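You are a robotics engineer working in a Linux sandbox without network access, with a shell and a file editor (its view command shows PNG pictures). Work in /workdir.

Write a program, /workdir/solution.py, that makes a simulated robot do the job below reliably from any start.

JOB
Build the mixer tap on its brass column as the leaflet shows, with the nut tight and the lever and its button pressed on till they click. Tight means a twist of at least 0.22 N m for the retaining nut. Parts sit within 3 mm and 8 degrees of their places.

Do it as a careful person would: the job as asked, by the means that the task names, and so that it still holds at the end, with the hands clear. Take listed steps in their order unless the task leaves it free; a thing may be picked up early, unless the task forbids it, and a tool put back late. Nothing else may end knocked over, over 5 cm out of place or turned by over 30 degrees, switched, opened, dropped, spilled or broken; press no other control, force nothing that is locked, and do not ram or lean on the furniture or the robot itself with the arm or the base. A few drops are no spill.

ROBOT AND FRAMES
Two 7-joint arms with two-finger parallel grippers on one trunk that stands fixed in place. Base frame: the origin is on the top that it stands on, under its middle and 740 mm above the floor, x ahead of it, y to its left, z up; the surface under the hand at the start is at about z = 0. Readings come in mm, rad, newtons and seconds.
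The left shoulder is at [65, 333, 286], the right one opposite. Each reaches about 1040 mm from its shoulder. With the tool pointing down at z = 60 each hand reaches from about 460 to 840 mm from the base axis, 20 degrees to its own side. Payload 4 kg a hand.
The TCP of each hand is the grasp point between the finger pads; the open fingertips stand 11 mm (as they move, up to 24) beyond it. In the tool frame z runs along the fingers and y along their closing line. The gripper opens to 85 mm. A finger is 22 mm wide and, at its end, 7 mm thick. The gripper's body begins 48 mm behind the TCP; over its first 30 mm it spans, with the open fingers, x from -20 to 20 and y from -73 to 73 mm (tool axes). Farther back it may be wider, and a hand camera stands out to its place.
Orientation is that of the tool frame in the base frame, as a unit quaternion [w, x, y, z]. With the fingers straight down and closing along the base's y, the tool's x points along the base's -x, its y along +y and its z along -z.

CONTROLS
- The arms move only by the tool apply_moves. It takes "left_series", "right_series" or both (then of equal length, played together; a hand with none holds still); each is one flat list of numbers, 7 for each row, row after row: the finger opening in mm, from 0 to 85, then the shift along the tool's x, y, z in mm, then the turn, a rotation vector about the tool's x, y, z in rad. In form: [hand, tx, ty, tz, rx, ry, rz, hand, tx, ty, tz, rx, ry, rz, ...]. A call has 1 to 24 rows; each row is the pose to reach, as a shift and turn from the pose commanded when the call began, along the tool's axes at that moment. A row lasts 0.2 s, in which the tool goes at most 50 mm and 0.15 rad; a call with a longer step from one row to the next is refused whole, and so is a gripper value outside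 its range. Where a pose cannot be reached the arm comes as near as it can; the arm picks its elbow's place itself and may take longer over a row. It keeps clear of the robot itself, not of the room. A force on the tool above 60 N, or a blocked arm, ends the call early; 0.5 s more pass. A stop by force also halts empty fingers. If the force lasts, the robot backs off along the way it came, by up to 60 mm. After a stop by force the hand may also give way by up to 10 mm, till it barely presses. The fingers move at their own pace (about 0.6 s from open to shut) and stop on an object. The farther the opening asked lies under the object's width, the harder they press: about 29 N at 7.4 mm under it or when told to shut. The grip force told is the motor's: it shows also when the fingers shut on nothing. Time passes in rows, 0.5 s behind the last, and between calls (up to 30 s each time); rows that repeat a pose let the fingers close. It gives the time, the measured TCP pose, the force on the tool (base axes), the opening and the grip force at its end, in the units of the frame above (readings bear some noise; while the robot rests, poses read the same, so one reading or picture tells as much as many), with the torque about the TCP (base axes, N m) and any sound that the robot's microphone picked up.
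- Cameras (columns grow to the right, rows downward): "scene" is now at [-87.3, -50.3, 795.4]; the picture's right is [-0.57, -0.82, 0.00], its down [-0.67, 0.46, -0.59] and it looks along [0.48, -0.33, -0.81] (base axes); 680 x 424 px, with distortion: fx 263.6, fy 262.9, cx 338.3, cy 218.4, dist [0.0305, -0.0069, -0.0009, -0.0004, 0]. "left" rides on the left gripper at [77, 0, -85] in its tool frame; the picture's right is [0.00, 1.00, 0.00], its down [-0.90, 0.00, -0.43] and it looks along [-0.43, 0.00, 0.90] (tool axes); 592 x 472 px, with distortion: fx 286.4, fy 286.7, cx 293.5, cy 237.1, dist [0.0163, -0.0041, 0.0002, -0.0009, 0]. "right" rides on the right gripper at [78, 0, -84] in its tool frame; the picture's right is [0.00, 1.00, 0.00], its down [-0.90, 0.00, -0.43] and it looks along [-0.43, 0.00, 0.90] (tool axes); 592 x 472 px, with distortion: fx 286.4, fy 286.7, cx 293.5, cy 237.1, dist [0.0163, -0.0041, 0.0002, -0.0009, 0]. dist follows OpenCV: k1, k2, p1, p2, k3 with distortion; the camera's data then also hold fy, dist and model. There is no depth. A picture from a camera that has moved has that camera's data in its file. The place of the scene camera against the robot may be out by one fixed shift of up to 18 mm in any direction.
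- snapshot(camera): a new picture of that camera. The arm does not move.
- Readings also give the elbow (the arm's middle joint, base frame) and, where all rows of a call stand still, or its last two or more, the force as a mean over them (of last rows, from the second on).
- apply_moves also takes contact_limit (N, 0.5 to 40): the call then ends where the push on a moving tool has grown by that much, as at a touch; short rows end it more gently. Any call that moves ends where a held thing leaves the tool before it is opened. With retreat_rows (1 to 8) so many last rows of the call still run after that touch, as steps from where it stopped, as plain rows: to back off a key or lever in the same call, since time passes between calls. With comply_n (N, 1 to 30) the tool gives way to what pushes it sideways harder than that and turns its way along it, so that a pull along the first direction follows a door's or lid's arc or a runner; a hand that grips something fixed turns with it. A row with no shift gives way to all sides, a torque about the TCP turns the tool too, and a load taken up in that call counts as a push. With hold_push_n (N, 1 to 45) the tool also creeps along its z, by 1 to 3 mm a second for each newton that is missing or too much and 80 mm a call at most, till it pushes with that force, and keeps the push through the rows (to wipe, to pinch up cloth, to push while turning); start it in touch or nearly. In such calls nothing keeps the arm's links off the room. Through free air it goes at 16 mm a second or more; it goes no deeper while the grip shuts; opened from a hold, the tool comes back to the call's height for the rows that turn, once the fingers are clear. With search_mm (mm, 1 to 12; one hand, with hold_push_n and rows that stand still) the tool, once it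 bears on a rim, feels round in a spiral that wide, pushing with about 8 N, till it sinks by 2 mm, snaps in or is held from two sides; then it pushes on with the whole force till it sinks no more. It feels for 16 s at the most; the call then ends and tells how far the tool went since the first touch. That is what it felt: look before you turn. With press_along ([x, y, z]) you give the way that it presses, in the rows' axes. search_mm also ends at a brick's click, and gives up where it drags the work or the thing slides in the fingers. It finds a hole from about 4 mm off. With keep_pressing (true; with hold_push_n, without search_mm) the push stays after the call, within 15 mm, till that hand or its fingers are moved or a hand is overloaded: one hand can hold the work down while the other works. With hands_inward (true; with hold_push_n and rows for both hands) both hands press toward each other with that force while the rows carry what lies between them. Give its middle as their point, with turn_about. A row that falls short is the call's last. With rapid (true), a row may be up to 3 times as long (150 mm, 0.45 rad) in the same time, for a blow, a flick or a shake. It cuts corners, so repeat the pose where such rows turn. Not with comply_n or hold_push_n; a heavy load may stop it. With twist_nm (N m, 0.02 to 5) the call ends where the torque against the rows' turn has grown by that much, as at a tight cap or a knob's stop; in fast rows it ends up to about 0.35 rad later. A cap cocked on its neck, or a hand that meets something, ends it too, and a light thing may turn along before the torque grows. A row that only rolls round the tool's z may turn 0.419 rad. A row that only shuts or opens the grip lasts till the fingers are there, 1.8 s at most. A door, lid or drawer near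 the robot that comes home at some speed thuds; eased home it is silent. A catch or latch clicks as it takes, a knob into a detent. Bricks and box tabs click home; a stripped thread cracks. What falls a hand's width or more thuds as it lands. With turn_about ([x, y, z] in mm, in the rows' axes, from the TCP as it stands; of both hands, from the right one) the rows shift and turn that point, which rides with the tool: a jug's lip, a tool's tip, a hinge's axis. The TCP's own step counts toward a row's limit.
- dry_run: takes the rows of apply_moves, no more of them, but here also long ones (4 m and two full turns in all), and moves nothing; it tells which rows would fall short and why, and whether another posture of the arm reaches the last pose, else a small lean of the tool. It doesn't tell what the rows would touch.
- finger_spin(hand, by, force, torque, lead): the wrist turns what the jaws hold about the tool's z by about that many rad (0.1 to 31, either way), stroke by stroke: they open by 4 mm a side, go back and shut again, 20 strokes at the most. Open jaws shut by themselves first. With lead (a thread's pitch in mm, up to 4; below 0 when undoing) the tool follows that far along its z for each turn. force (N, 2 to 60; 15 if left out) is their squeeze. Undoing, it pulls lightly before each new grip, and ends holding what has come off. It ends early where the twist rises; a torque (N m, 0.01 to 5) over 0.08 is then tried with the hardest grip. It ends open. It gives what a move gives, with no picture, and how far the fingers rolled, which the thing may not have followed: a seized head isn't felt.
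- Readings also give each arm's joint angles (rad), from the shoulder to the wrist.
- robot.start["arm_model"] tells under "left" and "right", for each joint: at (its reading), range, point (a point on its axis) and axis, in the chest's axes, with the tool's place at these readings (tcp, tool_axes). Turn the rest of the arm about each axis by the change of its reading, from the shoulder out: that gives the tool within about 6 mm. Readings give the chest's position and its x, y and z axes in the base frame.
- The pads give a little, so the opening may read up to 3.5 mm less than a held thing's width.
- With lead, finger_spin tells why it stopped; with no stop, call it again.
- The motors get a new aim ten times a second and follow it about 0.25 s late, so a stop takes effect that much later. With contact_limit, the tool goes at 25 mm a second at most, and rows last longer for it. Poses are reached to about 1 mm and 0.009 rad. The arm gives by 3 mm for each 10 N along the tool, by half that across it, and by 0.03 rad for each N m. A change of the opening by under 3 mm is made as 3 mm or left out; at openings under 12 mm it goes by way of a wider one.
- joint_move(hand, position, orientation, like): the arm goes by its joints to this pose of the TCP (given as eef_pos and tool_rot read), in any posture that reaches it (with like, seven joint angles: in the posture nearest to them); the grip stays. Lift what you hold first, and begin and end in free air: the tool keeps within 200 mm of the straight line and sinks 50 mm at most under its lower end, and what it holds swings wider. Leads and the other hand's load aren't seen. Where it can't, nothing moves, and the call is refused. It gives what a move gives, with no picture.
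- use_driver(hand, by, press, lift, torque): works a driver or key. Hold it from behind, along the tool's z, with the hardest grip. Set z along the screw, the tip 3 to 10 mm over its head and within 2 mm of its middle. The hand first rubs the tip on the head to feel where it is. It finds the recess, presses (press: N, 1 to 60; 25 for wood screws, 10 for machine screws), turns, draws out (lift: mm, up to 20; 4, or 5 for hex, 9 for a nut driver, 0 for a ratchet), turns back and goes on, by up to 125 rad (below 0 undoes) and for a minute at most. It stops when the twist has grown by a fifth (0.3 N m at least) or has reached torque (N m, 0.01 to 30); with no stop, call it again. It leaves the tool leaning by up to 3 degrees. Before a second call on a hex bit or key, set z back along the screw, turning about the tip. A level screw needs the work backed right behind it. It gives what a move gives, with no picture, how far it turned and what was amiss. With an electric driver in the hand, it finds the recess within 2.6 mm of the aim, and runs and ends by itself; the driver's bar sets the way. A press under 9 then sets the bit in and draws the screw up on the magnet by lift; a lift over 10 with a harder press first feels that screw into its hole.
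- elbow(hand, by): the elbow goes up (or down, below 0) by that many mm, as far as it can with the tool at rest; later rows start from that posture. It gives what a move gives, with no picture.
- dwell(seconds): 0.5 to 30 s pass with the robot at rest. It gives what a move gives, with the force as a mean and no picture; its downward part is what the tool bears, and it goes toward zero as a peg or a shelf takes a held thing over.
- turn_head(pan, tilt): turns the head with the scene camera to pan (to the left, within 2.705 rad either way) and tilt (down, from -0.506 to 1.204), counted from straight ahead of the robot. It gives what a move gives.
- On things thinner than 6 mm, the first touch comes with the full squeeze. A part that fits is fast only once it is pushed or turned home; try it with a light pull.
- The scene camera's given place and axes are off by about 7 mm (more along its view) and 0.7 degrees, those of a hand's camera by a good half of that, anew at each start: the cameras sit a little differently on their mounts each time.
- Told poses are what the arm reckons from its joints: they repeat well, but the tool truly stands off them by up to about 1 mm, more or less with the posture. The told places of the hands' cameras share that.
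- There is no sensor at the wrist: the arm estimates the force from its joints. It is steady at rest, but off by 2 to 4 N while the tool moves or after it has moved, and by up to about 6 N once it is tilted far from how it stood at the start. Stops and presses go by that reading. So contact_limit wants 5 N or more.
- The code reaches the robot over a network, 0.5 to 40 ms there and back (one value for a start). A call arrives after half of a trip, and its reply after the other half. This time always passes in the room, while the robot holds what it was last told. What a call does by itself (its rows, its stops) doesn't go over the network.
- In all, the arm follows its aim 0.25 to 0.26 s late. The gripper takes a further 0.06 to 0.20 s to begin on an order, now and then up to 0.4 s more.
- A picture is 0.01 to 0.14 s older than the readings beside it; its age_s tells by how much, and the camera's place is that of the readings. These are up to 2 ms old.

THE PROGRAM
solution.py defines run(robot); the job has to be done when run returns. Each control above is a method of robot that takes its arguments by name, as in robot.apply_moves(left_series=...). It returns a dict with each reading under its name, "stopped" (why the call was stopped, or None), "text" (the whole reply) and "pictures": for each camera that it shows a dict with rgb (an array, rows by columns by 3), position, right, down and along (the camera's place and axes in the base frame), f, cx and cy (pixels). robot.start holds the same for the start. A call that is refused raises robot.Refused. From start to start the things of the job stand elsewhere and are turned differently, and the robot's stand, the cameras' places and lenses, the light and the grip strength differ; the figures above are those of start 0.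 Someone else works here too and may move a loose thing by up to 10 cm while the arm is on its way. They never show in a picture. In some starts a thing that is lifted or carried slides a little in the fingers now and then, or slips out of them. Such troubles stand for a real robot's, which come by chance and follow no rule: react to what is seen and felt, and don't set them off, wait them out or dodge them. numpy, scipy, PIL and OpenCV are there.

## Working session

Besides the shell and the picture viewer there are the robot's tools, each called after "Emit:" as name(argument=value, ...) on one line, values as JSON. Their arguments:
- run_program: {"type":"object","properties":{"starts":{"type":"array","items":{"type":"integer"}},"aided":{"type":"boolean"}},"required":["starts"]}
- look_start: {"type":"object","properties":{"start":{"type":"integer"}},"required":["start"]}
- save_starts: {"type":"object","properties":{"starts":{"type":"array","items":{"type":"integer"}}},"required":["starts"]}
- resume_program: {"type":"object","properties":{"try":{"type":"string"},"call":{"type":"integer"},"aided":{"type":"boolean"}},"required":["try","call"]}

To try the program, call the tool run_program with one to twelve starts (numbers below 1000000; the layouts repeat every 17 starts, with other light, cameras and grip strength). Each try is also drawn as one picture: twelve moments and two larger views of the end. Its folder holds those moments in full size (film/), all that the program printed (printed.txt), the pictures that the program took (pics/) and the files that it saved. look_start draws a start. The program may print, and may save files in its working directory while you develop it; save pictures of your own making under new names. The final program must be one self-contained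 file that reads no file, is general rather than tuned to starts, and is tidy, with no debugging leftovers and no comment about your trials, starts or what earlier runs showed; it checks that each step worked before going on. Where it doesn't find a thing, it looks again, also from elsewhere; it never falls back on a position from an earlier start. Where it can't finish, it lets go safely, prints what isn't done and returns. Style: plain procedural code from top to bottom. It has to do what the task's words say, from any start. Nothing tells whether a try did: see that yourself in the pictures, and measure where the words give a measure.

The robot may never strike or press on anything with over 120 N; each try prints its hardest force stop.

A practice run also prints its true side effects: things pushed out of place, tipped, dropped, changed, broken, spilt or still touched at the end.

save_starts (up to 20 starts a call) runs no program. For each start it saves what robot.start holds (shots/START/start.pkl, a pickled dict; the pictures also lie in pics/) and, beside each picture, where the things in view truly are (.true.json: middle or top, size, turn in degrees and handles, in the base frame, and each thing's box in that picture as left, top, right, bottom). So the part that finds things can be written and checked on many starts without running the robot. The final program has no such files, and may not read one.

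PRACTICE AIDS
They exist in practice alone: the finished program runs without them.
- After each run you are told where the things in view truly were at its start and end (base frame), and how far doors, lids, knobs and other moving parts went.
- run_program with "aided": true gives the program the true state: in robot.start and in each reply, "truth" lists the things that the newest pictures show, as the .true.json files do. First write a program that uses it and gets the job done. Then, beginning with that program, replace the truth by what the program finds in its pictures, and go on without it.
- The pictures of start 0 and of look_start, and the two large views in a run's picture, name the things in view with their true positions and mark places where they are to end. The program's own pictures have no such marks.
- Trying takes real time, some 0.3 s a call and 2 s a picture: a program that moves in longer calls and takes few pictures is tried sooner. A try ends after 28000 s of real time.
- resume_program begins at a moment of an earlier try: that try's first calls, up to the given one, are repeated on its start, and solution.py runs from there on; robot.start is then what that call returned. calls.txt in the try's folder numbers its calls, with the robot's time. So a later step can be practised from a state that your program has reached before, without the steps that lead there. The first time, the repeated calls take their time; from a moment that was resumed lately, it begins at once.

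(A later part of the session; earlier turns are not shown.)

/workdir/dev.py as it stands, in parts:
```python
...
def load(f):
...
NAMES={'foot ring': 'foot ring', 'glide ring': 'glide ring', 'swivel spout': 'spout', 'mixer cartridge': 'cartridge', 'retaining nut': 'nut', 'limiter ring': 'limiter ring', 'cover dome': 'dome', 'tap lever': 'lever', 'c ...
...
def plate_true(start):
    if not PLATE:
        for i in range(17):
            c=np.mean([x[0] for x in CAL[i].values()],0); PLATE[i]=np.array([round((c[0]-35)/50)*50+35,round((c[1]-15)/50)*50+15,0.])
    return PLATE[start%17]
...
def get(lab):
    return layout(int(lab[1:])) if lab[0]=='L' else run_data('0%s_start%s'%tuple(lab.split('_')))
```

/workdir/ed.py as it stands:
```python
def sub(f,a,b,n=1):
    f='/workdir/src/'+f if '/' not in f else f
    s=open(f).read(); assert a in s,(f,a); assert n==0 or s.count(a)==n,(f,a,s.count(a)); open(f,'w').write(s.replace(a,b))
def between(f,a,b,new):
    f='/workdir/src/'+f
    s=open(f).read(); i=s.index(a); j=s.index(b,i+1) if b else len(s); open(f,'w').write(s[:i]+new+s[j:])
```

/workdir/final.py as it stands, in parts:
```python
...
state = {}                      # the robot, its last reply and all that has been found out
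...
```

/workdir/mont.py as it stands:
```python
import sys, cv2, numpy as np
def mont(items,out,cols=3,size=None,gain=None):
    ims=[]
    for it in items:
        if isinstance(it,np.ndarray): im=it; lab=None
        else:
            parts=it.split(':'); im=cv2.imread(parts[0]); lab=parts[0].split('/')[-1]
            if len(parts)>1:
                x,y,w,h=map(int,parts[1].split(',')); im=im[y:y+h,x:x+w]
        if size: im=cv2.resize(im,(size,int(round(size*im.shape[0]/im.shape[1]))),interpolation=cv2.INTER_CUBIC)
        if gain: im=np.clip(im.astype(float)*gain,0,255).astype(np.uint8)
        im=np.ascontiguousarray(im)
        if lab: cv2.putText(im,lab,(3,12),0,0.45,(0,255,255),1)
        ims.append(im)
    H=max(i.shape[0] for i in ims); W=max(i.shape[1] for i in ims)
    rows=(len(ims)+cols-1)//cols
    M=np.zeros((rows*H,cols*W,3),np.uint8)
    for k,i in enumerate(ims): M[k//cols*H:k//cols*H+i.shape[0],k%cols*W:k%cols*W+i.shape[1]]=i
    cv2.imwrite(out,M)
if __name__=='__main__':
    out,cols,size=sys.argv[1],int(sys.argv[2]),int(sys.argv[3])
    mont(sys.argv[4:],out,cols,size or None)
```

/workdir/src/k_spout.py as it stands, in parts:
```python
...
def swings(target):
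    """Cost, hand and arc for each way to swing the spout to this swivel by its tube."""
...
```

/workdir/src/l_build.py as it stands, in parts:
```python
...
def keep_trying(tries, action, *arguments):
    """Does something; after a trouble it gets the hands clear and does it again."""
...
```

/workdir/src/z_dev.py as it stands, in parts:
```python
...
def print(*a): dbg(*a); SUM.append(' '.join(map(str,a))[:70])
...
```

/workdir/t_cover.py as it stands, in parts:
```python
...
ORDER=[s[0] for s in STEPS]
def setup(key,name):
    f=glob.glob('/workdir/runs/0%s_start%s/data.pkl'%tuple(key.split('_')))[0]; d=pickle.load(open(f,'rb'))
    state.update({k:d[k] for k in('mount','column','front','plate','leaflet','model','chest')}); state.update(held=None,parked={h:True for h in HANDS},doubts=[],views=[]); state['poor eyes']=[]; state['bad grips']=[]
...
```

```bash
cd /workdir; cat src/l_build.py src/m_start.py src/n_main.py src/z_dev.py; cat mk.sh mkres.py x1.py
```

```text
# ---------------------------------------------------------------- building the tap

# The leaflet's steps: the part, the height of the tap when its turn comes, the height of its underside when it is on,
# and how much higher it may seem to come to rest (a part can sink in the fingers) without having caught on an edge.
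STEPS = (("foot ring", 98, 20, 18), ("glide ring", 98, 32, 18), ("spout", 98, 40, 9), ("glide ring", 98, 82, 9),
         ("cartridge", 98, 82, 8), ("nut", 152, 95.5, 9), ("limiter ring", 152, 121, 4.5), ("dome", 152, 90, 12),
         ("lever", 152, 137.4, 7), ("button", 164.4, 160, 2.5))
DEEPEST = 53.0                  # a ring that is let go here slides down by itself; deeper, the knuckles meet the column


def line_up_spout(goal, height):
    """Brings the hub upright over the column, by looking at it."""
    held = state["held"]
    for _ in range(3):
        before, held["pose"] = held["pose"], sight_hub()
        settle(held["hand"], *holding_at(goal, height))
        if np.linalg.norm(before[0] - held["pose"][0]) < 1.5:
            return


def spout_enters(goal, entry):
    """Lowers the spout over the column's top. Gives whether the hub came along, and did not tip up in the fingers."""
    if lower(goal, entry - 10):
        return False
    hub = compose(inverse(state["held"]["pose"]), sight_hub())
    dbg('  lag', round((hub[0] + 42 * hub[1][:, 2])[2] - 42, 1)) #DBG
    return (hub[0] + 42 * hub[1][:, 2])[2] < 42 + 4.5


def aims(name, goal):
    """Where to bring the part down, try after try, and how widely it may then feel round."""
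    if name != "spout":
        return [(goal, 4), (goal, 7)]
    # A hub that catches on its tube's side still finds its way; on the far side it tips up and wedges.
    shifts = ((-0.4, 0, 0), (-1.4, 0, 0), (-0.9, 1.2, 0), (-0.9, -1.2, 0), (0.7, 0, 0))
    return [(compose(goal, (np.array(shift), turn([0, -0.013, 0]))), 3) for shift in shifts]


def insert(name, goal, slack, slides):
    """Lowers the held part onto the tap, feeling its way where it catches. Gives whether it is on."""
    hand, entry, clicks = state["held"]["hand"], state["top"] - goal[0][2], state["clicks"]
    for aim, reach in aims(name, goal):
        aim = stress(name, aim) #DBG
        if name == "spout":
            line_up_spout(aim, entry + 14)
        settle(hand, *holding_at(aim, entry + 9))
        truth_hold(); maybe_drop_in(name, aim, entry) #DBG
        if name != "spout" or spout_enters(aim, entry):
            touched, before = lower(aim, 0 if slides else -8), np.inf
            dbg(' lowered', touched, round(height_over(goal), 1)) #DBG
            while touched and 2 < height_over(goal) < before - 1.5 and state["clicks"] == clicks:
                before = height_over(goal)
                feel(reach)
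                dbg(' felt', round(height_over(goal), 1)) #DBG
                truth_hold() #DBG
            if height_over(goal) > slack: look(hand); tag('down', name) #DBG
            if state["clicks"] > clicks or (touched or slides) and height_over(goal) <= slack:
                return True
        rise(hand, state["top"] + 14)
    return False


def put_on(name, seat, slack):
    """Takes the part and puts it on the tap."""
    if state["lost over tap"] and sits_on_tap(name, seat):
        return
    slides = seat < DEEPEST and name != "spout"
    depth = DEEPEST if slides else seat
    entry = state["top"] - depth
    goal = pick_up(name, seats(name, depth), entry + 14)
    hand = state["held"]["hand"]
    maybe_drop(name) #DBG
    travel(hand, *holding_at(goal, entry + (26 if name == "spout" else 16)))
    if not insert(name, goal, slack, slides):
        raise Trouble("the %s does not go on" % name)
    let_go(max(state["top"], seat + PARTS[name]["height"]) + 12, 40 * (name == "spout"))
    look(hand); tag('left', name) #DBG


def over_tap(height, opening):
    """The handiest hand, and its upright pose with the fingertips at this height on the column's axis."""
    yaws = bearing(state["front"][:, 0]) + np.arange(8) * np.pi / 4
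    options = [(strain(hand, column + UP * 200, down(yaw)) + 0.5 * state["parked"][hand], hand, column, down(yaw))
               for (hand, column), yaw in product(state["column"].items(), yaws)]
    _, hand, column, axes = min(options, key=FIRST)
    return hand, (column + UP * (height + fingertip(opening)), axes)


def tighten():
    """Screws the nut down till it is tight."""
    hand, tool = over_tap(103.5, 51)
    travel(hand, *raised(tool, 65), 66)
    if follow(hand, line(pose(hand), tool, 4), contact_limit=8):
        raise Trouble("the fingers did not get round the nut")
    settle(hand, *tool)
    stops = 0
    for torque in (0.33, 0.33, 0.33, 0.33, 0.27, 0.27, 0.27):
        reply = call("finger_spin", hand=hand, by=12.0, force=20, torque=torque, lead=0 if stops else 1.5)
        dbg(' spin', reply['stopped'], reply.get('fingers rolled'), reply.get('strokes'), round(pose(hand)[0][2] - tool[0][2], 1), reply['text'][:0]) #DBG
        state["nut turned"] += reply.get("fingers rolled", 0)
        stops = stops + 1 if reply["stopped"] and "torque" in reply["stopped"] else 0
        if stops == 2:
            break
    state["opening"][hand] = 66
    set_opening(hand, 66)
    rise(hand, state["top"] + 12)
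    if stops < 2:
        raise Trouble("the nut did not get tight")
    if state["nut turned"] < 4 * np.pi:
        raise Trouble("the nut binds before it is down")


def press_home(name, top, force, clicks):
    """Presses on the part with shut fingertips till it has clicked."""
    hand, tool = over_tap(top, 0)
    for push in (force, force + 10):
        if state["clicks"] > clicks:
            return
        travel(hand, *raised(tool, 25), 0)
        set_opening(hand, 0)
        follow(hand, line(pose(hand), raised(tool, -8), 2.5), contact_limit=6)
        dbg(' touch', round(pose(hand)[0][2] - tool[0][2], 1), state['clicks']) #DBG
        follow(hand, [pose(hand)] * 12, hold_push_n=push)
        dbg(' pressed', round(pose(hand)[0][2] - tool[0][2], 1), state['clicks']) #DBG
        rise(hand, top + 20)
    if state["clicks"] == clicks:
        raise Trouble("the %s did not click" % name)


def sits_on_tap(name, seat):
    """Whether a picture from the side shows the part's colour where the part would cover the tap."""
    radius, height, angle = PARTS[name]["telltale"]
    middle, options = state["plate"] + (seat + height) * UP, []
    for hand, aside in product(state["column"], (-1.9, -1.6, -1.3, -1, 1, 1.3, 1.6, 1.9)):
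        yaw = bearing(state["front"][:, 0]) + aside
        tool = (middle + 170 * (heading(yaw) + UP) - down(yaw, 0.45) @ CAMERA_PLACE, down(yaw, 0.45))
        if good_for_looking(hand, tool):
            options.append((strain(hand, *tool), hand, yaw, tool))
    for _, hand, yaw, tool in sorted(options, key=FIRST):
        view = look_from(hand, tool)
        if view:
            tag('sits', name) #DBG
            yaws = yaw + np.add.outer([-angle, angle], np.linspace(-0.25, 0.25, 5)).ravel()
            on, beside = (project(view, [middle + (radius + more) * heading(each) for each in yaws]) for more in (0, 8))
            dbg(' sits', name, round(float(sample(likeness(view, PARTS[name]["tint"]), on).mean()), 2)) #DBG
            if name == "foot ring":     # it mirrors the wood of the plate, but is less red
                return (sample(colours(view), beside) - sample(colours(view), on))[:, 1].mean() > 0.05
            return sample(likeness(view, PARTS[name]["tint"]), on).mean() > (0.85 if name == "spout" else 0.55)
    raise Trouble("the tap cannot be seen from the side")


def recover():
    """Lifts the hands and stands a held part on the bench. A part that was lost may have upset others."""
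    held = state["held"]
    state["upset"] |= bool(held)
    if held and lost():
        state["lost over tap"] = np.hypot(*(carried()[0] - state["plate"])[:2]) < 40
        state.update({"held": None, "views": [], "last seen": None})
        set_opening(held["hand"], approach_opening(held["name"], held["width"]))
    for hand in HANDS:
        if not state["parked"][hand]:
            tool = pose(hand)
            if tool[0][2] < 100 and not held:
                follow(hand, line(tool, backed(tool, HOVER), 15))
            rise(hand, state["top"] + 14)
    if state["held"]:
        hand, grip = held["hand"], inverse(held["pose"])
        balls = hand_balls(approach_opening(held["name"], held["width"]))
        goals = free_places(held["name"])[hand]
        costs = [way_cost(hand, [raised(compose(goal, grip), z) for z in (2, 40, 100)], balls, True) for goal in goals]
        set_down(goals[np.argmin(costs)] if min(costs, default=np.inf) < np.inf else held["from"])


def keep_trying(tries, action, *arguments):
    """Does something; after a trouble it gets the hands clear and does it again."""
    for count in range(1, tries + 1):
        try:
            if count > 1:
                recover()
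            return action(*arguments)
        except Trouble as trouble:
            if count == tries or isinstance(trouble, Missing):
                raise
            print("Trying again, since %s." % trouble)


def make_room():
    """Moves aside the parts that the spout would hang over, since a hand could hardly get them out from there."""
    survey(320)
    for _ in range(6):
        known = {name: leads(name, state["views"])[:2] for name, *_ in STEPS[3:]}
        suspects = [(score, name, frame) for name in known for score, *frame in known[name]
                    if score > 0.6 * known[name][0][0] and spout_gap(part_balls(name, frame)) < 28]
        dbg(' room', [(round(float(s), 2), n, np.round(f[0])) for s, n, f in suspects]) #DBG
        if not suspects:
            return
        _, name, frame = max(suspects, key=FIRST)
        found = inspect(name, *frame)
        if found and spout_gap(part_balls(name, found[0])) < 32:
            state["last seen"] = found[0]
            set_down(pick_up(name, free_places(name), 100))
            survey(320)
        else:
            doubt(name, frame[0], 0.5)


def do_step(name, top, seat, slack):
    state.update({"top": top, "bad grips": [], "poor eyes": [], "lost over tap": False})
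    if name == "spout":
        keep_trying(8, make_room)
    state["last seen"], clicks = None, state["clicks"]
    if PROBE: sits_on_tap(name, seat) #DBG
    keep_trying(12, put_on, name, seat, slack)
    if PROBE: sits_on_tap(name, seat) #DBG
    state["built"].append(name)
    state["top"] = max(top, seat + PARTS[name]["height"])
    if name == "spout" or abs(state["swivel"]) > 0.1:
        keep_trying(3, straighten_spout, 0.02)
    if name == "nut":
        keep_trying(3, tighten)
    if name == "lever":
        keep_trying(2, press_home, name, 165.5, 26, clicks)
    if name == "button":
        keep_trying(2, press_home, name, 175, 14, clicks)
    dbg(' T built', [(t['name'], t['centre'], t['tilt']) for t in state.get('snap truth') or [] if t['name'] == RENAME.get(name, name)]) #DBG
    state["done"] += 1


# ---------------------------------------------------------------- getting ready

def find_plate():
    """Finds the plate in the first pictures or, failing that, in new ones."""
    views = [as_view(camera, picture) for camera, picture in state["reply"]["pictures"].items()]
    score, middle, yaw = max((spot_plate(view) for view in views), key=FIRST)
    dbg('plate', round(score, 2), middle) #DBG
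    for pan, tilt in product((0, -0.7, 0.7), (0.95, 0.7)):
        if score > 2.3:
            break
        for hand in HANDS:
            park(hand)
        call("turn_head", pan=pan, tilt=tilt)
        score, middle, yaw = max((spot_plate(look(camera)) for camera in ("scene",) + HANDS), key=FIRST)
    if score <= 2.3:
        raise Trouble("the plate with the column was not found")
    state["plate"], state["front"] = middle * [1, 1, 0], turn((yaw + np.pi) * UP)
    state["leaflet"] = leaflet_block(state["plate"] + 65 * heading(yaw), yaw, 260)


def plate_views(hand, poses):
    views = []
    for tool in poses:
        if can_follow(hand, [tool]):
            travel(hand, *tool, 85)
            call("dwell", seconds=0.5)
            views.append(look(hand))
            tag('cal') #DBG
    return views


def calibrate(hand):
    """Looks at the plate from all round, to learn the column's place and how this hand's camera sits."""
    middle, yaw = state["plate"], bearing(-state["front"][:, 0])
    azimuth = bearing(middle - shoulder(hand))
    views = plate_views(hand, [(middle + 200 * UP, down(azimuth + roll)) for roll in (-2.4, -0.8, 0.8, 2.4)])
    state["offset"][hand] = told_offset(views)
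    guesses = [middle] + [place for score, place, _ in map(spot_plate, views) if score > 1.5]
    guesses.append(np.median(guesses, axis=0))
    middle, yaw, mount, met = max((fit_plate(views, guess, yaw, np.zeros(6)) for guess in guesses), key=itemgetter(3))
    if met > 0.5:
        state["plate"] = middle
        views += plate_views(hand, [(middle + height * UP - back * heading(yaw), down(yaw, lean))
                                    for height, lean, back in ((135, 0, 0), (150, 0.45, 30), (150, -0.3, 60))])
        state["offset"][hand] = told_offset(views)
        middle, yaw, mount, met = fit_plate(views, middle, yaw, mount)
    dbg('cal', hand, len(views), np.round(middle, 1), round(met, 2), np.round(mount[:3], 1)) #DBG
    if met <= 0.5:
        raise Trouble("the %s camera does not show the plate's marks" % hand)
    state["mount"][hand], state["column"][hand] = mount, middle
    state["plate"], state["front"] = middle, turn((yaw + np.pi) * UP)
    return views


def get_ready(robot):
    cameras = HANDS + ("scene",)
    state.clear()
    state.update({"robot": robot, "reply": robot.start, "model": robot.start["arm_model"],
                  "chest": np.array(robot.start["chest position"]), "opening": dict.fromkeys(HANDS, 85.0),
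                  "parked": dict.fromkeys(HANDS, False), "held": None, "upset": False, "column": {}, "bench": {},
                  "mount": dict.fromkeys(cameras, np.zeros(6)), "offset": dict.fromkeys(cameras, np.zeros(3)),
                  "built": [], "top": STEPS[0][1], "swivel": 0.0, "clicks": 0, "nut turned": 0.0, "done": 0})
    find_plate()
    for hand in HANDS:
        park(hand)
    views = []
    for hand in HANDS:
        if np.hypot(*(state["plate"] - shoulder(hand))[:2]) < 620:
            views += calibrate(hand)
    state["leaflet"] = find_leaflet(views)
    survey(320)
    state["leaflet"] = find_leaflet(views + state["views"])


def leave():
    """Stands a part that is still held on the bench, and takes both hands well clear."""
    for action in [recover] + [lambda hand=hand: park(hand) for hand in HANDS]:
        try:
            action()
        except Trouble as trouble:
            print("While leaving, %s." % trouble)


def run(robot):
    try:
        get_ready(robot)
        for step in STEPS:
            dbg('==',step[0],'call',CALLS[0],'t',state['reply']['t'],'q3',state['q3']); state['q3']=0 #DBG
            do_step(*step)
        keep_trying(3, straighten_spout, 0.027)
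        print("The tap is built.")
    except Trouble as trouble:
        print("Giving up, since %s." % trouble)
        print("Not done: %s." % ", ".join([name for name, *_ in STEPS[state["done"]:]] or ["the last check"]))
    leave()


import pickle,time,resource
LOG=[]; CALLS=[0]; TRACE=[]; OUT=open('log.txt','w'); SUM=[]
RENAME={'spout':'swivel spout','cartridge':'mixer cartridge','nut':'retaining nut','dome':'cover dome','lever':'tap lever','button':'cover button'}
def dbg(*a): OUT.write(' '.join(map(str,a))+'\n'); OUT.flush()
_print=print
def print(*a): dbg(*a); SUM.append(' '.join(map(str,a))[:70])
def note(v): v['tag']=''; v['truth']=state.get('snap truth') or state['reply'].get('truth'); v['call']=CALLS[0]; LOG.append(v)
def tag(*a):
    LOG[-1]['tag']=' '.join(a[::-1])
    if state['held']: LOG[-1]['held']=dict(state['held'])
def true_held():
    h=state['held']; ts=[t for t in state['reply'].get('truth') or [] if t['name']==RENAME.get(h['name'],h['name'])]
    if not ts: return None
    tool=pose(h['hand']); t=min(ts,key=lambda t:np.linalg.norm(t['centre']-tool[0]))
    return tool[1].T@(t['centre']-tool[0]),t
def trace(name,r):
    CALLS[0]+=1
    if r.get('stopped') and name!='finger_spin' and 'changed by as much' not in r['stopped']: dbg('  STOP',CALLS[0],name,r['stopped'][:120])
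    if r.get('heard'): dbg('  HEARD',CALLS[0],r['heard'])
    if name=='snapshot': state['snap truth']=r.get('truth')
    if 't' not in r: return
    h=state.get('held')
    TRACE.append(dict(call=CALLS[0],name=name,t=r['t'],stopped=r.get('stopped'),heard=r.get('heard'),held=h and (h['hand'],h['name']),truth=h and r.get('truth'),
        **{k:(pose(k),r[k+'_width'],r[k+'_contact_force'],r[k+'_torque'],r[k+'_grip_force']) for k in HANDS},q={k:(r[k+'_joint angles'],r[k+'_elbow']) for k in HANDS}))
    for k in HANDS: state['q3']=max(state.get('q3',0),abs(r[k+'_joint angles'][2]))
    x=h and true_held()
    if x and state['opening'][h['hand']]==0:
        if 'c0' not in h: h['c0']=h['c1']=x[0]
        if np.linalg.norm(x[0]-h['c1'])>1.8:
            dbg('  SLID',CALLS[0],name,np.round(x[0]-h['c0'],1),'tilt',x[1]['tilt'],'z',x[1]['foot_top_z'],'w',r[h['hand']+'_width']); h['c1']=x[0]
def true_pose(t):
    n=t['name']; c=np.array(t['centre'],float); A=turn(np.radians(t['yaw']-90)*UP)
    if n=='swivel spout': A=A@turn([0,np.radians(t['tilt']),0]); return c-A@[73,0,39.5],A
    c[2]=t['foot_top_z'][0]
    if n=='tap lever': c=c-37*A[:,0]
    if n=='mixer cartridge': c=c-2*A[:,0]
    return c,A
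def truth_lying(name,ly,label='lying'):
    ts=[t for t in state['reply'].get('truth') or [] if t['name']==RENAME.get(name,name)]
    if not ts: return
    t=min(ts,key=lambda t:np.linalg.norm(true_pose(t)[0]-ly[0])); p,A=true_pose(t)
    dbg('  T',label,np.round(ly[0]-p,1),'tilt',round(float(np.degrees(np.arccos(min(1,ly[1][2,2]))))),t['tilt'],('yaw %.0f'%np.degrees(wrap(bearing(ly[1][:,0])-bearing(A[:,0]))) if name in KEYED else ''))
def truth_near(name,place):
    ts=[t for v in LOG[-4:] for t in v['truth'] or [] if t['name']==RENAME.get(name,name)]
    if ts: t=min(ts,key=lambda t:np.linalg.norm((t['centre']-place)[:2])); dbg('  T near',t['centre'],t['tilt'],t['yaw'])
def truth_hold(): h=state['held']; truth_lying(h['name'],compose(pose(h['hand']),h['pose']),'hold')
STRESS=0; YAWS=[]; RNG=np.random.default_rng(int(time.time()*1000)%100000)
def stress(name,aim):
    if name=='cartridge' and YAWS: a=YAWS.pop(0); dbg(' stress yaw',a); return aim[0],turn(np.radians(a)*UP)@aim[1]
    if not STRESS: return aim
    d=heading(RNG.uniform(0,6.28))*STRESS*(0.5 if name=='spout' else 1); dbg(' stress',np.round(d@aim[1],1))
    return aim[0]+d,aim[1]
PROBE=0
DROP=0; DROPPED=set()
def maybe_drop(name):
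    key=(name,state['done'])
    if key in DROPPED or RNG.random()>=DROP*{'button':7,'lever':3}.get(name,1): DROPPED.add(key); return
    DROPPED.add(key); h=state['held']['hand']; p,A=pose(h)
    for _ in range(30):
        to=(p+[RNG.uniform(-25,25),RNG.uniform(-25,25),RNG.uniform(10,40)],A@turn([RNG.uniform(-0.6,0.6),RNG.uniform(-1,1),0]))
        b=np.vstack([hand_balls(85),part_balls(name,state['held']['pose'])])
        if tilt_of(-to[1])<1 and can_follow(h,[to]) and clearance(b,line((p,A),to))>15 and (balls_at(b,[to])[0,:,2]-b[:,3]).min()>60: break
    else: return
    go(h,line((p,A),raised((p,A),20))+line(raised((p,A),20),to)); dbg('DROP',name,'tilt',round(tilt_of(carried()[1]),2),np.round(carried()[0]),'call',CALLS[0])
    set_opening(h,85)
    raise Trouble('it was dropped on purpose')
DROPIN=0
def maybe_drop_in(name,aim,entry):
    key=('in',state['done'])
    if key in DROPPED or RNG.random()>=DROPIN: DROPPED.add(key); return
    DROPPED.add(key); h=state['held']['hand']; z=RNG.uniform(max(entry-22,3),entry+9)
    if lower(aim,z): return
    dbg('DROPIN',name,'over top',round(z-entry,1),'call',CALLS[0])
    follow(h,[pose(h)]*2,state['held']['width']+8); follow(h,[pose(h)]*2,state['held']['width']+5); state['held']['width0']=state['held']['width']; state['reply'][h+'_width']=0
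    raise Trouble('it was dropped on purpose')
def save():
    log=[{k:(cv2.imencode('.png',x)[1] if k=='rgb' else x) for k,x in v.items() if k in('camera','rgb','told','lens','dist','tool','width','tag','truth','call','held','bench')} for v in LOG]
    pickle.dump(dict(log=log,trace=TRACE,**{k:state.get(k) for k in('mount','offset','column','front','model','chest','plate','leaflet')}),open('data.pkl','wb'))
_run=run
def run(robot):
    np.set_printoptions(precision=2,suppress=True); t0=time.time()
    try: _run(robot)
    except Exception:
        import traceback; dbg('CRASH',traceback.format_exc()[-900:]); _print('CRASH')
    finally:
        save()
    dbg('calls',CALLS[0],'pics',len(LOG),'q3',state['q3'],'t',state['reply']['t'],'real',round(time.time()-t0),'cpu',round(time.process_time()),'MB',resource.getrusage(0).ru_maxrss//1024)
    _print(' | '.join(SUM[-4:]))
#!/bin/bash
# usage: mk.sh main [layout]
cd /workdir
cat src/[a-s]_*.py src/$1.py > solution.py
if [ -n "$2" ]; then python3 - <<P
import pickle,glob
R=sorted(glob.glob('/workdir/runs/00[89]_*/data.pkl'),key=lambda f:int(f.split('start')[1].split('/')[0]))
t=pickle.load(open(R[$2],'rb'))['truth']
s=open('solution.py').read().replace('__TRUE__',repr(t)); open('solution.py','w').write(s)
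P
fi
python3 -c "import ast;ast.parse(open('/workdir/solution.py').read())"
import pickle,sys,subprocess,numpy as np
run,step=sys.argv[1],int(sys.argv[2])
d=pickle.load(open(f'/workdir/runs/{run}/data.pkl','rb'))
np.set_printoptions(precision=8)
keep=repr({k:d[k] for k in('mount','offset','column','front','model','chest','plate','leaflet')}).replace('array(','np.array(').replace('np.np.','np.')
subprocess.run(['./mk.sh','z_dev'])
open('solution.py','a').write(f'''
def restore(robot):
    state.clear()
    state.update({{"robot": robot, "reply": robot.start, "opening": dict.fromkeys(HANDS, 85.0), "parked": dict.fromkeys(HANDS, False), "held": None, "upset": True, "bench": {{}},
        "built": [s[0] for s in STEPS[:{step}]], "top": STEPS[{step}][1], "clicks": 0, "swivel": 0.0, "poor eyes": [], "bad grips": [], "nut turned": 0.0, "done": {step}}})
    state.update({keep})
def _run(robot):
    restore(robot)
    try:
        for hand in HANDS: park(hand)
        survey(320)
        for step in STEPS[{step}:{step}+{sys.argv[3]}]:
            dbg('==',step[0],'call',CALLS[0]); do_step(*step)
    except Trouble as e: print('gave up',e)
    leave()
''')
if len(sys.argv)>4: open('solution.py','a').write(open(sys.argv[4]).read())
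def _run(robot):
    restore(robot); state['built']=[s[0] for s in STEPS]; state['top']=175
    yaw=spout_yaw(); hand='right'; column=state['column'][hand]
    options=[]
    for side, lean, roll in product((0, np.pi), (-0.3, 0, 0.3), np.arange(-0.8, 0.81, 0.2)):
        grip = backed((np.array([130, 0, 95]), turn([roll, 0, 0]) @ down(side, lean)), fingertip(21) - 11)
        at=lambda a,grip=grip: compose((column, turn(a * UP) @ state["front"]), grip)
        cost = way_cost(hand, way_to(at(0)), hand_balls(50), True)
        if np.isfinite(cost) and can_follow(hand,[at(0),at(0.3)]): options.append((cost,at,(side,lean,roll)))
    _,at,g=min(options,key=FIRST); dbg(g)
    travel(hand,*backed(at(yaw),HOVER),50); dbg(follow(hand,line(pose(hand),at(yaw),4),contact_limit=7)); dbg('shut',set_opening(hand,0))
    for a in (0,0.02,0.04,0.06,0.09,0.12,0.16,0.2,0.16,0.12,0.08,0.04,0):
        st=follow(hand,line(pose(hand),at(yaw+a),4)+[at(yaw+a)]*2,contact_limit=25); r=state['reply']
        look(hand)
        dbg(a,st and st[:40],np.round((pose(hand)[0]-at(yaw+a)[0])@state['front'],1),np.round(r[hand+'_contact_force']@state['front'],1),r[hand+'_width'],[(t['centre'],t['yaw']) for t in state['snap truth'] or [] if 'swivel' in t['name']])
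    set_opening(hand,50); go(hand, line(pose(hand), backed(pose(hand), 50), 12)); rise(hand,142); spout_yaw()
```

```bash
cd /workdir; cat t_sw.py; cat dev.py; ls shots | head -40; python - <<'E'
import json,glob,numpy as np
for s in range(17):
    T={}
    for f in glob.glob(f'shots/{s}/pics/*.true.json')+glob.glob(f'shots/{s}/*.true.json'):
        d=json.load(open(f))
        d=d if isinstance(d,list) else d.get('things',d)
        for t in d:
            T[(t['name'],tuple(np.round(t.get('centre',t.get('middle',[0,0,0])))))]=t
    if s==0:
        for t in T.values(): print(t)
E
```

```text
__name__='x'
exec(open('t_cover.py').read())
class Got(Exception): pass
def travel(hand,p,A,o): raise Got(hand,np.round(A[:,2],2))
for key in '41_1006,41_1019,41_2000,41_2002,41_2003,41_2004,41_2007,41_2008'.split(','):
    setup(key,None); out=[]
    for built,top in ((ORDER[:3],98),(ORDER,175)):
        state['built']=built; state['top']=top
        for yaw in (-0.3,-0.03,0.03,0.3):
            try: swing_spout(yaw)
            except Got as g: out.append('%s%s'%(g.args[0][0],g.args[1][:2]))
            except Trouble: out.append('NONE')
    print(key,np.round(state['plate'][:2]),*out)
import pickle,json,glob,time,sys
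for f in sorted(glob.glob('/workdir/src/[a-s]_*.py')): exec(compile(open(f).read(),f,'exec'))
from mont import mont
np.set_printoptions(precision=2,suppress=True,linewidth=200)
def fresh():
    state.setdefault('bench',{})
    state.update(mount={c:np.zeros(6) for c in ('left','right','scene')},offset={c:np.zeros(3) for c in ('left','right','scene')})
fresh()
def load(f):
    d=pickle.load(open(f,'rb'))
    d['log']=[View(v,rgb=cv2.imdecode(v['rgb'],1)) for v in d['log']]
    state.update(model=d['model'],chest=d['chest'])
    L=d['log']
    for a,b in zip(L,L[1:]):
        if a.get('truth') is not None and b.get('truth'):
            a['truth']=a['truth']+[t for t in b['truth'] if t['foot_top_z'][0]<10 and not any(u['name']==t['name'] and (t['name']!='glide ring' or np.linalg.norm(np.subtract(u['centre'],t['centre']))<30) for u in a['truth'])]
    return d
def bgr(v): return np.ascontiguousarray(v['rgb'][:,:,::-1])

RUNS=sorted(glob.glob('/workdir/runs/00[89]_*/data.pkl'),key=lambda f:int(f.split('start')[1].split('/')[0]))
def draw(v,pts,size=400,margin=20,extra=None,box=None):
    px=project(v,pts); 
    if box is None:
        c=(px.max(0)+px.min(0))/2; r=(px.max(0)-px.min(0)).max()/2+margin
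    else: c,r=box
    k=size/(2*r); M=np.array([[k,0,size/2-k*c[0]],[0,k,size/2-k*c[1]]])
    im=cv2.warpAffine(np.clip(shades(v)[:,:,2::-1]*[100,120,100],0,255).astype(np.uint8),M,(size,size),flags=cv2.INTER_CUBIC)
    for p in px@M[:,:2].T+M[:,2]: cv2.circle(im,(int(p[0]*8),int(p[1]*8)),8,(255,0,255),-1,cv2.LINE_AA,3)
    if extra is not None:
        for p in extra@M[:,:2].T+M[:,2]: cv2.circle(im,(int(p[0]*8),int(p[1]*8)),8,(0,255,255),-1,cv2.LINE_AA,3)
    return im
from scipy.optimize import least_squares
def geofit(views,outline,placed,guess,reaches,prior):
    """outline(x,eye)->(rows,visible); everything may depend on x"""
    x=np.array(guess,float); guess=x.copy(); prior=np.array(prior,float)
    for reach in reaches:
        E=[]
        for v in views:
            p,A,m=placed(x,v); eye=A.T@(camera_pose(v,m)[0]-p)
            rows,vis=outline(x,eye); vis=vis&in_sight(v,p+rows[:,:3]@A.T)
            if not vis.any(): continue
            r=rows[vis]; px=project(v,p+r[:,:3]@A.T,m); n=left_of(px,project(v,p+(r[:,:3]+0.1*r[:,3:6])@A.T,m))
            o,s=find_edges(v,px,n,r[:,6:],reach); E.append((v,eye,vis,px+n*o[:,None],n,np.clip((s-0.04)/0.12,0,1)))
        def res(x):
            out=[]
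            for v,eye,vis,f,n,w in E:
                p,A,m=placed(x,v); r=outline(x,eye)[0][vis]
                out.append(w*np.sum((project(v,p+r[:,:3]@A.T,m)-f)*n,1))
            return np.concatenate(out+[(x-guess)/prior*0.3])
        s=least_squares(res,x,loss='cauchy',f_scale=max(0.4,reach/4),x_scale=prior,max_nfev=12); x=s.x
    r=s.fun[:-len(x)]
    return x,float(np.median(np.abs(r))),E

import os
CAL=pickle.load(open('/workdir/cal.pkl','rb'))
_cache={}
def layout(i):
    if i not in _cache: _cache[i]=load(RUNS[i])
    d=_cache[i]; fresh(); state['bench']={}; state.update(model=d['model'],chest=d['chest'])
    state['column']={}
    for h,(c,yaw,m) in CAL[i].items(): state['mount'][h]=m; state['column'][h]=c; state['front']=turn((yaw+np.pi)*UP); state['plate']=c
    state.update(built=[],top=98,held=None,parked={h:True for h in HANDS},leaflet=leaflet_block(state['plate']+[65,0,0],0,260))
    for v in d['log']: 
        if v['tag'] in('cal','survey'): colours(v)
    return d
def seen_truth(d,v,name):
    ts=[t for t in (v['truth'] or []) if t['name']==name] or d['truth'][name]
    return min(ts,key=lambda t:np.linalg.norm(project(v,np.array(t['centre']))-[293,190]))
def crop(v,c,r,size=300,gain=1):
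    px=project(v,np.array(c,float)); k=size/(2*r*286/np.linalg.norm(camera_pose(v)[0]-c)); M=np.array([[k,0,size/2-k*px[0]],[0,k,size/2-k*px[1]]])
    return cv2.warpAffine(np.clip(shades(v)[:,:,2::-1]*[100,120,100]*gain,0,255).astype(np.uint8),M,(size,size),flags=cv2.INTER_CUBIC)
def true_pose(t):
    n=t['name']; c=np.array(t['centre'],float); A=turn(np.radians(t['yaw']-90)*UP)
    if n=='swivel spout': A=A@turn([0,np.radians(t['tilt']),0]); return c-A@[73,0,39.5],A
    c[2]=t['foot_top_z'][0]
    if n=='tap lever': c=c-37*A[:,0]
    if n=='mixer cartridge': c=c-2*A[:,0]
    return c,A
NAMES={'foot ring': 'foot ring', 'glide ring': 'glide ring', 'swivel spout': 'spout', 'mixer cartridge': 'cartridge', 'retaining nut': 'nut', 'limiter ring': 'limiter ring', 'cover dome': 'dome', 'tap lever': 'lever', 'cover button': 'button'}

def dbg(*a): print(*a)
def trace(*a): pass
def note(*a): pass
def tag(*a): pass
def run_data(r):
    f=glob.glob(f'/workdir/runs/{r}*/data.pkl')[0]; d=load(f); state['bench']={}
    state.update({k:d[k] for k in('mount','column','front','plate','leaflet')}); state.update(built=[],top=98,held=None,parked={h:True for h in HANDS},doubts=[]); state['poor eyes']=[]; state['bad grips']=[]
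    for v in d['log']:
        if v['tag'] in('cal',''): colours(v)
    fresh(); state['mount']=dict(d['mount'])
    if d.get('offset'): state['offset']=d['offset']
    else: recal(d,f)
    return d
def recal(d,f):
    g=f.replace('data.pkl','recal.pkl')
    if not os.path.exists(g):
        out={}
        for h in d['column']:
            V=[v for v in d['log'] if v['camera']==h and v['tag']=='cal']; state['offset'][h]=told_offset(V)
            out[h]=(state['offset'][h],)+fit_plate(V,d['column'][h]-state['offset'][h]*[1,1,0],bearing(-state['front'][:,0]),d['mount'][h])
        pickle.dump(out,open(g,'wb'))
    for h,(e,c,yaw,m,met) in pickle.load(open(g,'rb')).items(): state['offset'][h]=e; state['column'][h]=c; state['mount'][h]=m
PLATE={}
def plate_true(start):
    if not PLATE:
        for i in range(17):
            c=np.mean([x[0] for x in CAL[i].values()],0); PLATE[i]=np.array([round((c[0]-35)/50)*50+35,round((c[1]-15)/50)*50+15,0.])
    return PLATE[start%17]
def shot(s):
    r=pickle.load(open(f'/workdir/shots/{s}/start.pkl','rb')); fresh(); state['bench']={}; state['reply']=r
    return [as_view(c,p) for c,p in r['pictures'].items()]
def all_runs(first=8):
    """yields (label, data) with state set up"""
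    for i in range(17):
        if first>9: break
        d=layout(i); state['doubts']=[]; state['views']=[v for v in d['log'] if v['camera'] in CAL[i]]
        state['leaflet']=find_leaflet([v for v in state['views'] if v['tag'] in('cal','survey')])
        d['views']=state['views']; yield f'L{i}',d
        _cache.pop(i)
    for f in sorted(glob.glob('/workdir/runs/0*/data.pkl')):
        r=f.split('/')[3]
        if int(r[:3])<max(first,23): continue
        d=run_data(r)
        if not d['column']: continue
        d['views']=[v for v in d['log'] if v['camera'] in d['column']]; yield r[1:3]+'_'+r.split('start')[1],d
def lk_crop(d,i,n,size=220):
    v=d['log'][i]; eye=camera_pose(v)[0]; t=min([t for t in v['truth'] if NAMES.get(t['name'])==n],key=lambda t:np.hypot(*(t['centre']-eye)[:2])); c=np.array(t['centre'])
    R={'lever':65,'spout':115,'button':25,'cartridge':38,'limiter ring':30}.get(n,45)
    im=crop(v,c,R,size); px=project(v,c); r=R*286/np.linalg.norm(eye-c); k=size/(2*r); M=np.array([[k,0,size/2-k*px[0]],[0,k,size/2-k*px[1]]])
    return np.vstack([im,cv2.cvtColor((cv2.warpAffine(likeness(v,PARTS[n]['tint']),M,(size,size))*255).astype(np.uint8),8)])
def get(lab):
    return layout(int(lab[1:])) if lab[0]=='L' else run_data('0%s_start%s'%tuple(lab.split('_')))
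0
1
10
11
12
13
14
15
16
17
18
2
20
200
201
202
203
204
205
206
207
208
209
210
211
212
213
214
215
216
217
218
219
220
221
222
223
224
225
226
{'name': 'foot ring', 'centre': [283.0, -115.0, 6.0], 'size': [57.0, 57.0, 12.0], 'yaw': 139.0, 'tilt': 0, 'foot_top_z': [0.0, 12.0], 'box': [245, 67, 286, 113]}
{'name': 'glide ring', 'centre': [156.0, -399.0, 4.0], 'size': [56.0, 56.0, 8.0], 'yaw': -130.0, 'tilt': 0, 'foot_top_z': [0.0, 8.0], 'box': [20, -6, 55, 4]}
{'name': 'swivel spout', 'centre': [353.0, -198.0, 25.0], 'size': [53.0, 199.0, 79.0], 'yaw': 74.0, 'tilt': 77, 'foot_top_z': [-23.0, 73.0], 'box': [177, 58, 238, 206]}
{'name': 'glide ring', 'centre': [253.0, -441.0, 4.0], 'size': [56.0, 56.0, 8.0], 'yaw': -71.0, 'tilt': 0, 'foot_top_z': [0.0, 8.0], 'box': [2, 39, 52, 88]}
{'name': 'mixer cartridge', 'centre': [533.0, -773.0, 35.0], 'size': [35.0, 39.0, 70.0], 'yaw': 7.0, 'tilt': 0, 'foot_top_z': [0.0, 70.0]}
{'name': 'limiter ring', 'centre': [493.0, -98.0, 5.0], 'size': [33.0, 33.0, 9.0], 'yaw': 160.0, 'tilt': 0, 'foot_top_z': [0.0, 9.0], 'box': [270, 215, 290, 235]}
{'name': 'cover dome', 'centre': [291.0, -746.0, 22.0], 'size': [58.0, 58.0, 43.0], 'yaw': -31.0, 'tilt': 0, 'foot_top_z': [0.0, 43.0]}
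{'name': 'retaining nut', 'centre': [325.0, -609.0, 15.0], 'size': [51.0, 51.0, 30.0], 'yaw': 25.0, 'tilt': 0, 'foot_top_z': [0.0, 30.0]}
{'name': 'tap lever', 'centre': [282.0, -306.0, 17.0], 'size': [42.0, 116.0, 34.0], 'yaw': -179.0, 'tilt': 0, 'foot_top_z': [0.0, 34.0], 'box': [80, 71, 166, 106]}
{'name': 'cover button', 'centre': [386.0, -538.0, 8.0], 'size': [18.0, 18.0, 15.0], 'yaw': 96.0, 'tilt': 0, 'foot_top_z': [0.0, 15.0], 'box': [-8, 156, 6, 169]}
{'name': 'spout rest', 'centre': [382.0, -153.0, 23.0], 'size': [70.0, 215.0, 46.0], 'yaw': 4.0, 'tilt': 0, 'foot_top_z': [0.0, 46.0], 'box': [167, 133, 314, 189]}
{'name': 'leaflet', 'centre': [619.0, -385.0, 133.0], 'size': [420.0, 193.0, 265.0], 'yaw': -90.0, 'tilt': 0, 'foot_top_z': [0.0, 265.0], 'box': [-9, 240, 246, 451]}
{'name': 'filter cartridge', 'centre': [285.0, 185.0, 48.0], 'size': [36.0, 36.0, 95.0], 'yaw': 25.0, 'tilt': 0, 'foot_top_z': [0.0, 95.0], 'box': [460, 73, 538, 109]}
```

```bash
cd /workdir; export OMP_NUM_THREADS=1; cat t_cover.py; cat > t_nb.py <<'E'
exec(open('dev.py').read())
for s in range(17):
    c=plate_true(s); T={}
    for ss in (s,):
        for f in glob.glob(f'shots/{ss}/pics/*.true.json')+glob.glob(f'shots/{ss}/*.true.json'):
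            d=json.load(open(f)); d=d if isinstance(d,list) else d.get('things',d)
            for t in d: T[(t['name'],tuple(t['centre']))]=t
    print(s,c[:2],[(t['name'][:14],np.round(np.subtract(t['centre'],c)[:2]).tolist(),t['foot_top_z'][1]) for t in T.values() if (t['name'] not in NAMES and t['name']!='leaflet' or t['name']=='mixer cartridge') and np.hypot(*np.subtract(t['centre'],c)[:2])<330])
E
python t_nb.py
```

```text
exec(open('dev.py').read())
import random
def dbg(*a): pass
def seen_empty(views,points): return (points[...,0]>-60)&(points[...,0]<640)
ORDER=[s[0] for s in STEPS]
def setup(key,name):
    f=glob.glob('/workdir/runs/0%s_start%s/data.pkl'%tuple(key.split('_')))[0]; d=pickle.load(open(f,'rb'))
    state.update({k:d[k] for k in('mount','column','front','plate','leaflet','model','chest')}); state.update(held=None,parked={h:True for h in HANDS},doubts=[],views=[]); state['poor eyes']=[]; state['bad grips']=[]
def for_part(name):
    i=ORDER.index(name); state['built']=ORDER[:i]; state['top']=STEPS[i][1]
CASES=[('button',(0,np.pi,0)),('button',(0,np.pi/2,0)),('button',(0,0.93,0)),('lever',(0,np.pi-0.07,0)),('lever',(np.pi/2,0,0)),('cartridge',(0,np.pi/2,0)),('nut',(0,np.pi,0)),('nut',(0,np.pi/2,0)),('dome',(0,np.pi/2,0)),('dome',(0,np.pi,0)),('limiter ring',(0,np.pi/2,0))]
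def lying_at(name,tilt,place,yaw):
    A=turn(yaw*UP)@turn(tilt); p=np.array(place,float)-A@extent(name)[0]; p[2]=sag(name,A); return p,A
def try_one(name,tilt,place,yaw,loud=True):
    for_part(name); lying=lying_at(name,tilt,place,yaw); t0=time.time()
    try:
        c=choose_turn(name,lying,False) or choose_turn(name,lying,True)
        if c is None: raise Trouble()
        w,hand,grip,goal=c
        if loud: print(name,np.round(place[:2]),hand,'from', round(tilt_of(lying[1]), 2), 'to', round(tilt_of(goal[1]), 2), 'leans', round(tilt_of(-compose(lying, grip)[1]), 2), round(tilt_of(-compose(goal, grip)[1]), 2), np.round(goal[0]),round(time.time()-t0,1))
        return tilt_of(lying[1]),tilt_of(goal[1]),time.time()-t0
    except Trouble as e:
        print(name,np.round(tilt,1),np.round(place[:2]),round(yaw,1),'NONE',round(time.time()-t0,1))
if __name__=='__main__':
    if sys.argv[1]=='one':
        setup('43_3015','button'); try_one('button',(0,np.pi,0),(287,-81,0),0.)
    else:
        rng=np.random.default_rng(int(sys.argv[2])); n=bad=still=0; T=[]
        for key in sys.argv[1].split(','):
            setup(key,None); print('==',key,np.round(state['plate']),list(state['column']))
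            for name,tilt in CASES*int(sys.argv[3]):
                for_part(name)
                while True:
                    place=np.array([rng.uniform(130,480),state['plate'][1]+rng.uniform(-380,330),0])
                    if gaps(place[None]+10*UP)[0]>45+extent(name)[1] and spout_gap(np.array([[*place,0]]))>60: break
                yaw=rng.uniform(0,6.28); r=try_one(name,tilt,place,yaw,False); n+=1
                if r is None: bad+=1
                else:
                    T.append(r[2])
                    if abs(r[0]-r[1])<0.1: still+=1; print(name,np.round(tilt,1),np.round(place[:2]),round(yaw,1),'still')
        print(n,'none',bad,'still',still,'time',np.mean(T),np.max(T))
0 [ 385. -385.] [('spout rest', [-3.0, 232.0], 46.0)]
1 [335. 115.] [('mixer cartridg', [-80.0, -307.0], 70.0), ('spout rest', [10.0, 272.0], 46.0)]
2 [ 385. -135.] [('mixer cartridg', [-122.0, -178.0], 70.0)]
3 [ 385. -485.] [('mixer cartridg', [-64.0, -145.0], 70.0), ('spout rest', [25.0, 266.0], 46.0)]
4 [385. -35.] [('mixer cartridg', [-180.0, -45.0], 70.0), ('spout rest', [15.0, 260.0], 46.0)]
5 [ 385. -435.] [('mixer cartridg', [-14.0, -218.0], 70.0), ('spout rest', [40.0, 316.0], 46.0)]
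6 [385.  65.] [('mixer cartridg', [-124.0, 85.0], 70.0), ('spout rest', [10.0, 272.0], 46.0)]
7 [385.  65.] [('mixer cartridg', [-256.0, -9.0], 70.0), ('spout rest', [10.0, 272.0], 46.0)]
8 [ 385. -435.] [('mixer cartridg', [21.0, -263.0], 70.0), ('spout rest', [36.0, 296.0], 46.0)]
9 [ 385. -535.] [('spout rest', [0.0, 296.0], 46.0)]
10 [ 385. -385.] [('mixer cartridg', [87.0, -118.0], 70.0), ('spout rest', [26.0, 233.0], 46.0)]
11 [385.  65.] [('mixer cartridg', [-101.0, 157.0], 70.0), ('spout rest', [10.0, 272.0], 46.0)]
12 [385. -35.] [('mixer cartridg', [37.0, -238.0], 70.0), ('spout rest', [10.0, 272.0], 46.0)]
13 [ 385. -435.] [('mixer cartridg', [-76.0, 132.0], 70.0), ('spout rest', [10.0, 273.0], 46.0)]
14 [ 385. -535.] [('mixer cartridg', [-64.0, 108.0], 70.0), ('spout rest', [-8.0, 259.0], 46.0)]
15 [ 385. -385.] [('spout rest', [32.0, 285.0], 46.0)]
16 [385. -35.] [('spout rest', [10.0, 273.0], 46.0)]
```

```bash
cd /workdir; export OMP_NUM_THREADS=1; python - <<'E'
from ed import *
sub('l_build.py','''    if name == "spout" or abs(state["swivel"]) > 0.1:
        keep_trying(3, straighten_spout, 0.02)
    if name == "nut":''','''    if name == "nut":''',1)
sub('l_build.py','''        keep_trying(2, press_home, name, 175, 14, clicks)
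''','''        keep_trying(2, press_home, name, 175, 14, clicks)
    if name == "spout" or abs(state["swivel"]) > 0.1:
        keep_trying(3, straighten_spout, 0.02)
''',1)
E
sed -i 's/^fresh()$/fresh(); state["swivel"]=0.0/' dev.py
cat > t_sw.py <<'E'
__name__='x'
exec(open('t_cover.py').read())
keys=[f.split('/')[3] for f in sorted(glob.glob('/workdir/runs/04[1-9]*/data.pkl'))]
seen={}
for k in keys: seen.setdefault(int(k.split('start')[1])%17,k[1:3]+'_'+k.split('start')[1])
for L in sorted(seen):
    key=seen[L]
    setup(key,None); out=[]; t0=time.time()
    for built,top in ((ORDER[:3],98),(ORDER[:9],165)):
        state['built']=built; state['top']=top
        for tgt in (-1.2,-0.8,0.8,1.2):
            state['swivel']=0.0; a=swings(tgt); assert state['swivel']==0
            state['swivel']=tgt; b=swings(0.0)
            out.append('%d/%d'%(len(a),len(b)))
        out.append('|')
    print(L,key,np.round(state['plate'][:2]),*out,round(time.time()-t0))
E
python t_sw.py; python mkfinal.py /tmp/f.py
```

```text
0 41_2006 [ 385. -385.] 12/12 13/13 22/22 22/22 | 2/2 2/2 12/12 12/12 | 4
1 41_2007 [335. 116.] 29/30 35/35 51/51 48/48 | 9/10 10/10 27/27 25/25 | 9
2 41_2008 [ 385. -134.] 56/56 61/61 49/49 39/39 | 32/32 35/35 21/21 13/14 | 12
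3 41_1006 [ 385. -485.] 12/12 16/16 29/29 30/30 | 2/2 1/1 18/18 18/18 | 5
4 43_3013 [386. -37.] 62/62 69/69 58/58 53/53 | 34/34 37/37 26/26 23/23 | 13
5 43_3014 [ 384. -435.] 10/9 15/15 26/26 26/26 | 1/0 0/0 16/16 16/16 | 4
6 43_3015 [385.  65.] 50/50 53/53 70/70 61/61 | 23/23 23/23 40/40 35/35 | 13
7 43_3016 [385.  65.] 48/48 53/53 70/70 61/61 | 23/23 23/23 40/40 35/35 | 12
8 43_3017 [ 385. -434.] 10/9 15/15 26/26 26/26 | 1/0 0/0 16/16 16/16 | 4
9 43_3018 [ 385. -535.] 16/16 24/24 33/33 33/33 | 3/3 7/7 21/21 21/21 | 5
10 45_5008 [ 385. -385.] 12/12 13/13 22/22 22/22 | 2/2 2/2 12/12 12/12 | 3
11 41_2000 [385.  65.] 50/50 53/53 70/70 61/61 | 23/23 23/23 40/40 35/35 | 11
12 41_2001 [386. -35.] 62/62 69/69 58/58 53/53 | 34/34 37/37 26/26 23/23 | 11
13 41_2002 [ 385. -434.] 10/9 15/15 26/26 26/26 | 1/0 0/0 16/16 16/16 | 3
14 41_2003 [ 385. -536.] 16/16 24/24 33/33 33/33 | 3/3 7/7 21/21 21/21 | 5
15 41_2004 [ 385. -385.] 12/12 13/13 22/22 22/22 | 2/2 2/2 12/12 12/12 | 4
16 41_1019 [385. -35.] 62/62 69/69 58/58 53/53 | 34/34 37/37 26/26 23/23 | 11
unused ['run'] twice []
unused local in_reach {None}
2168 lines; long: []
```

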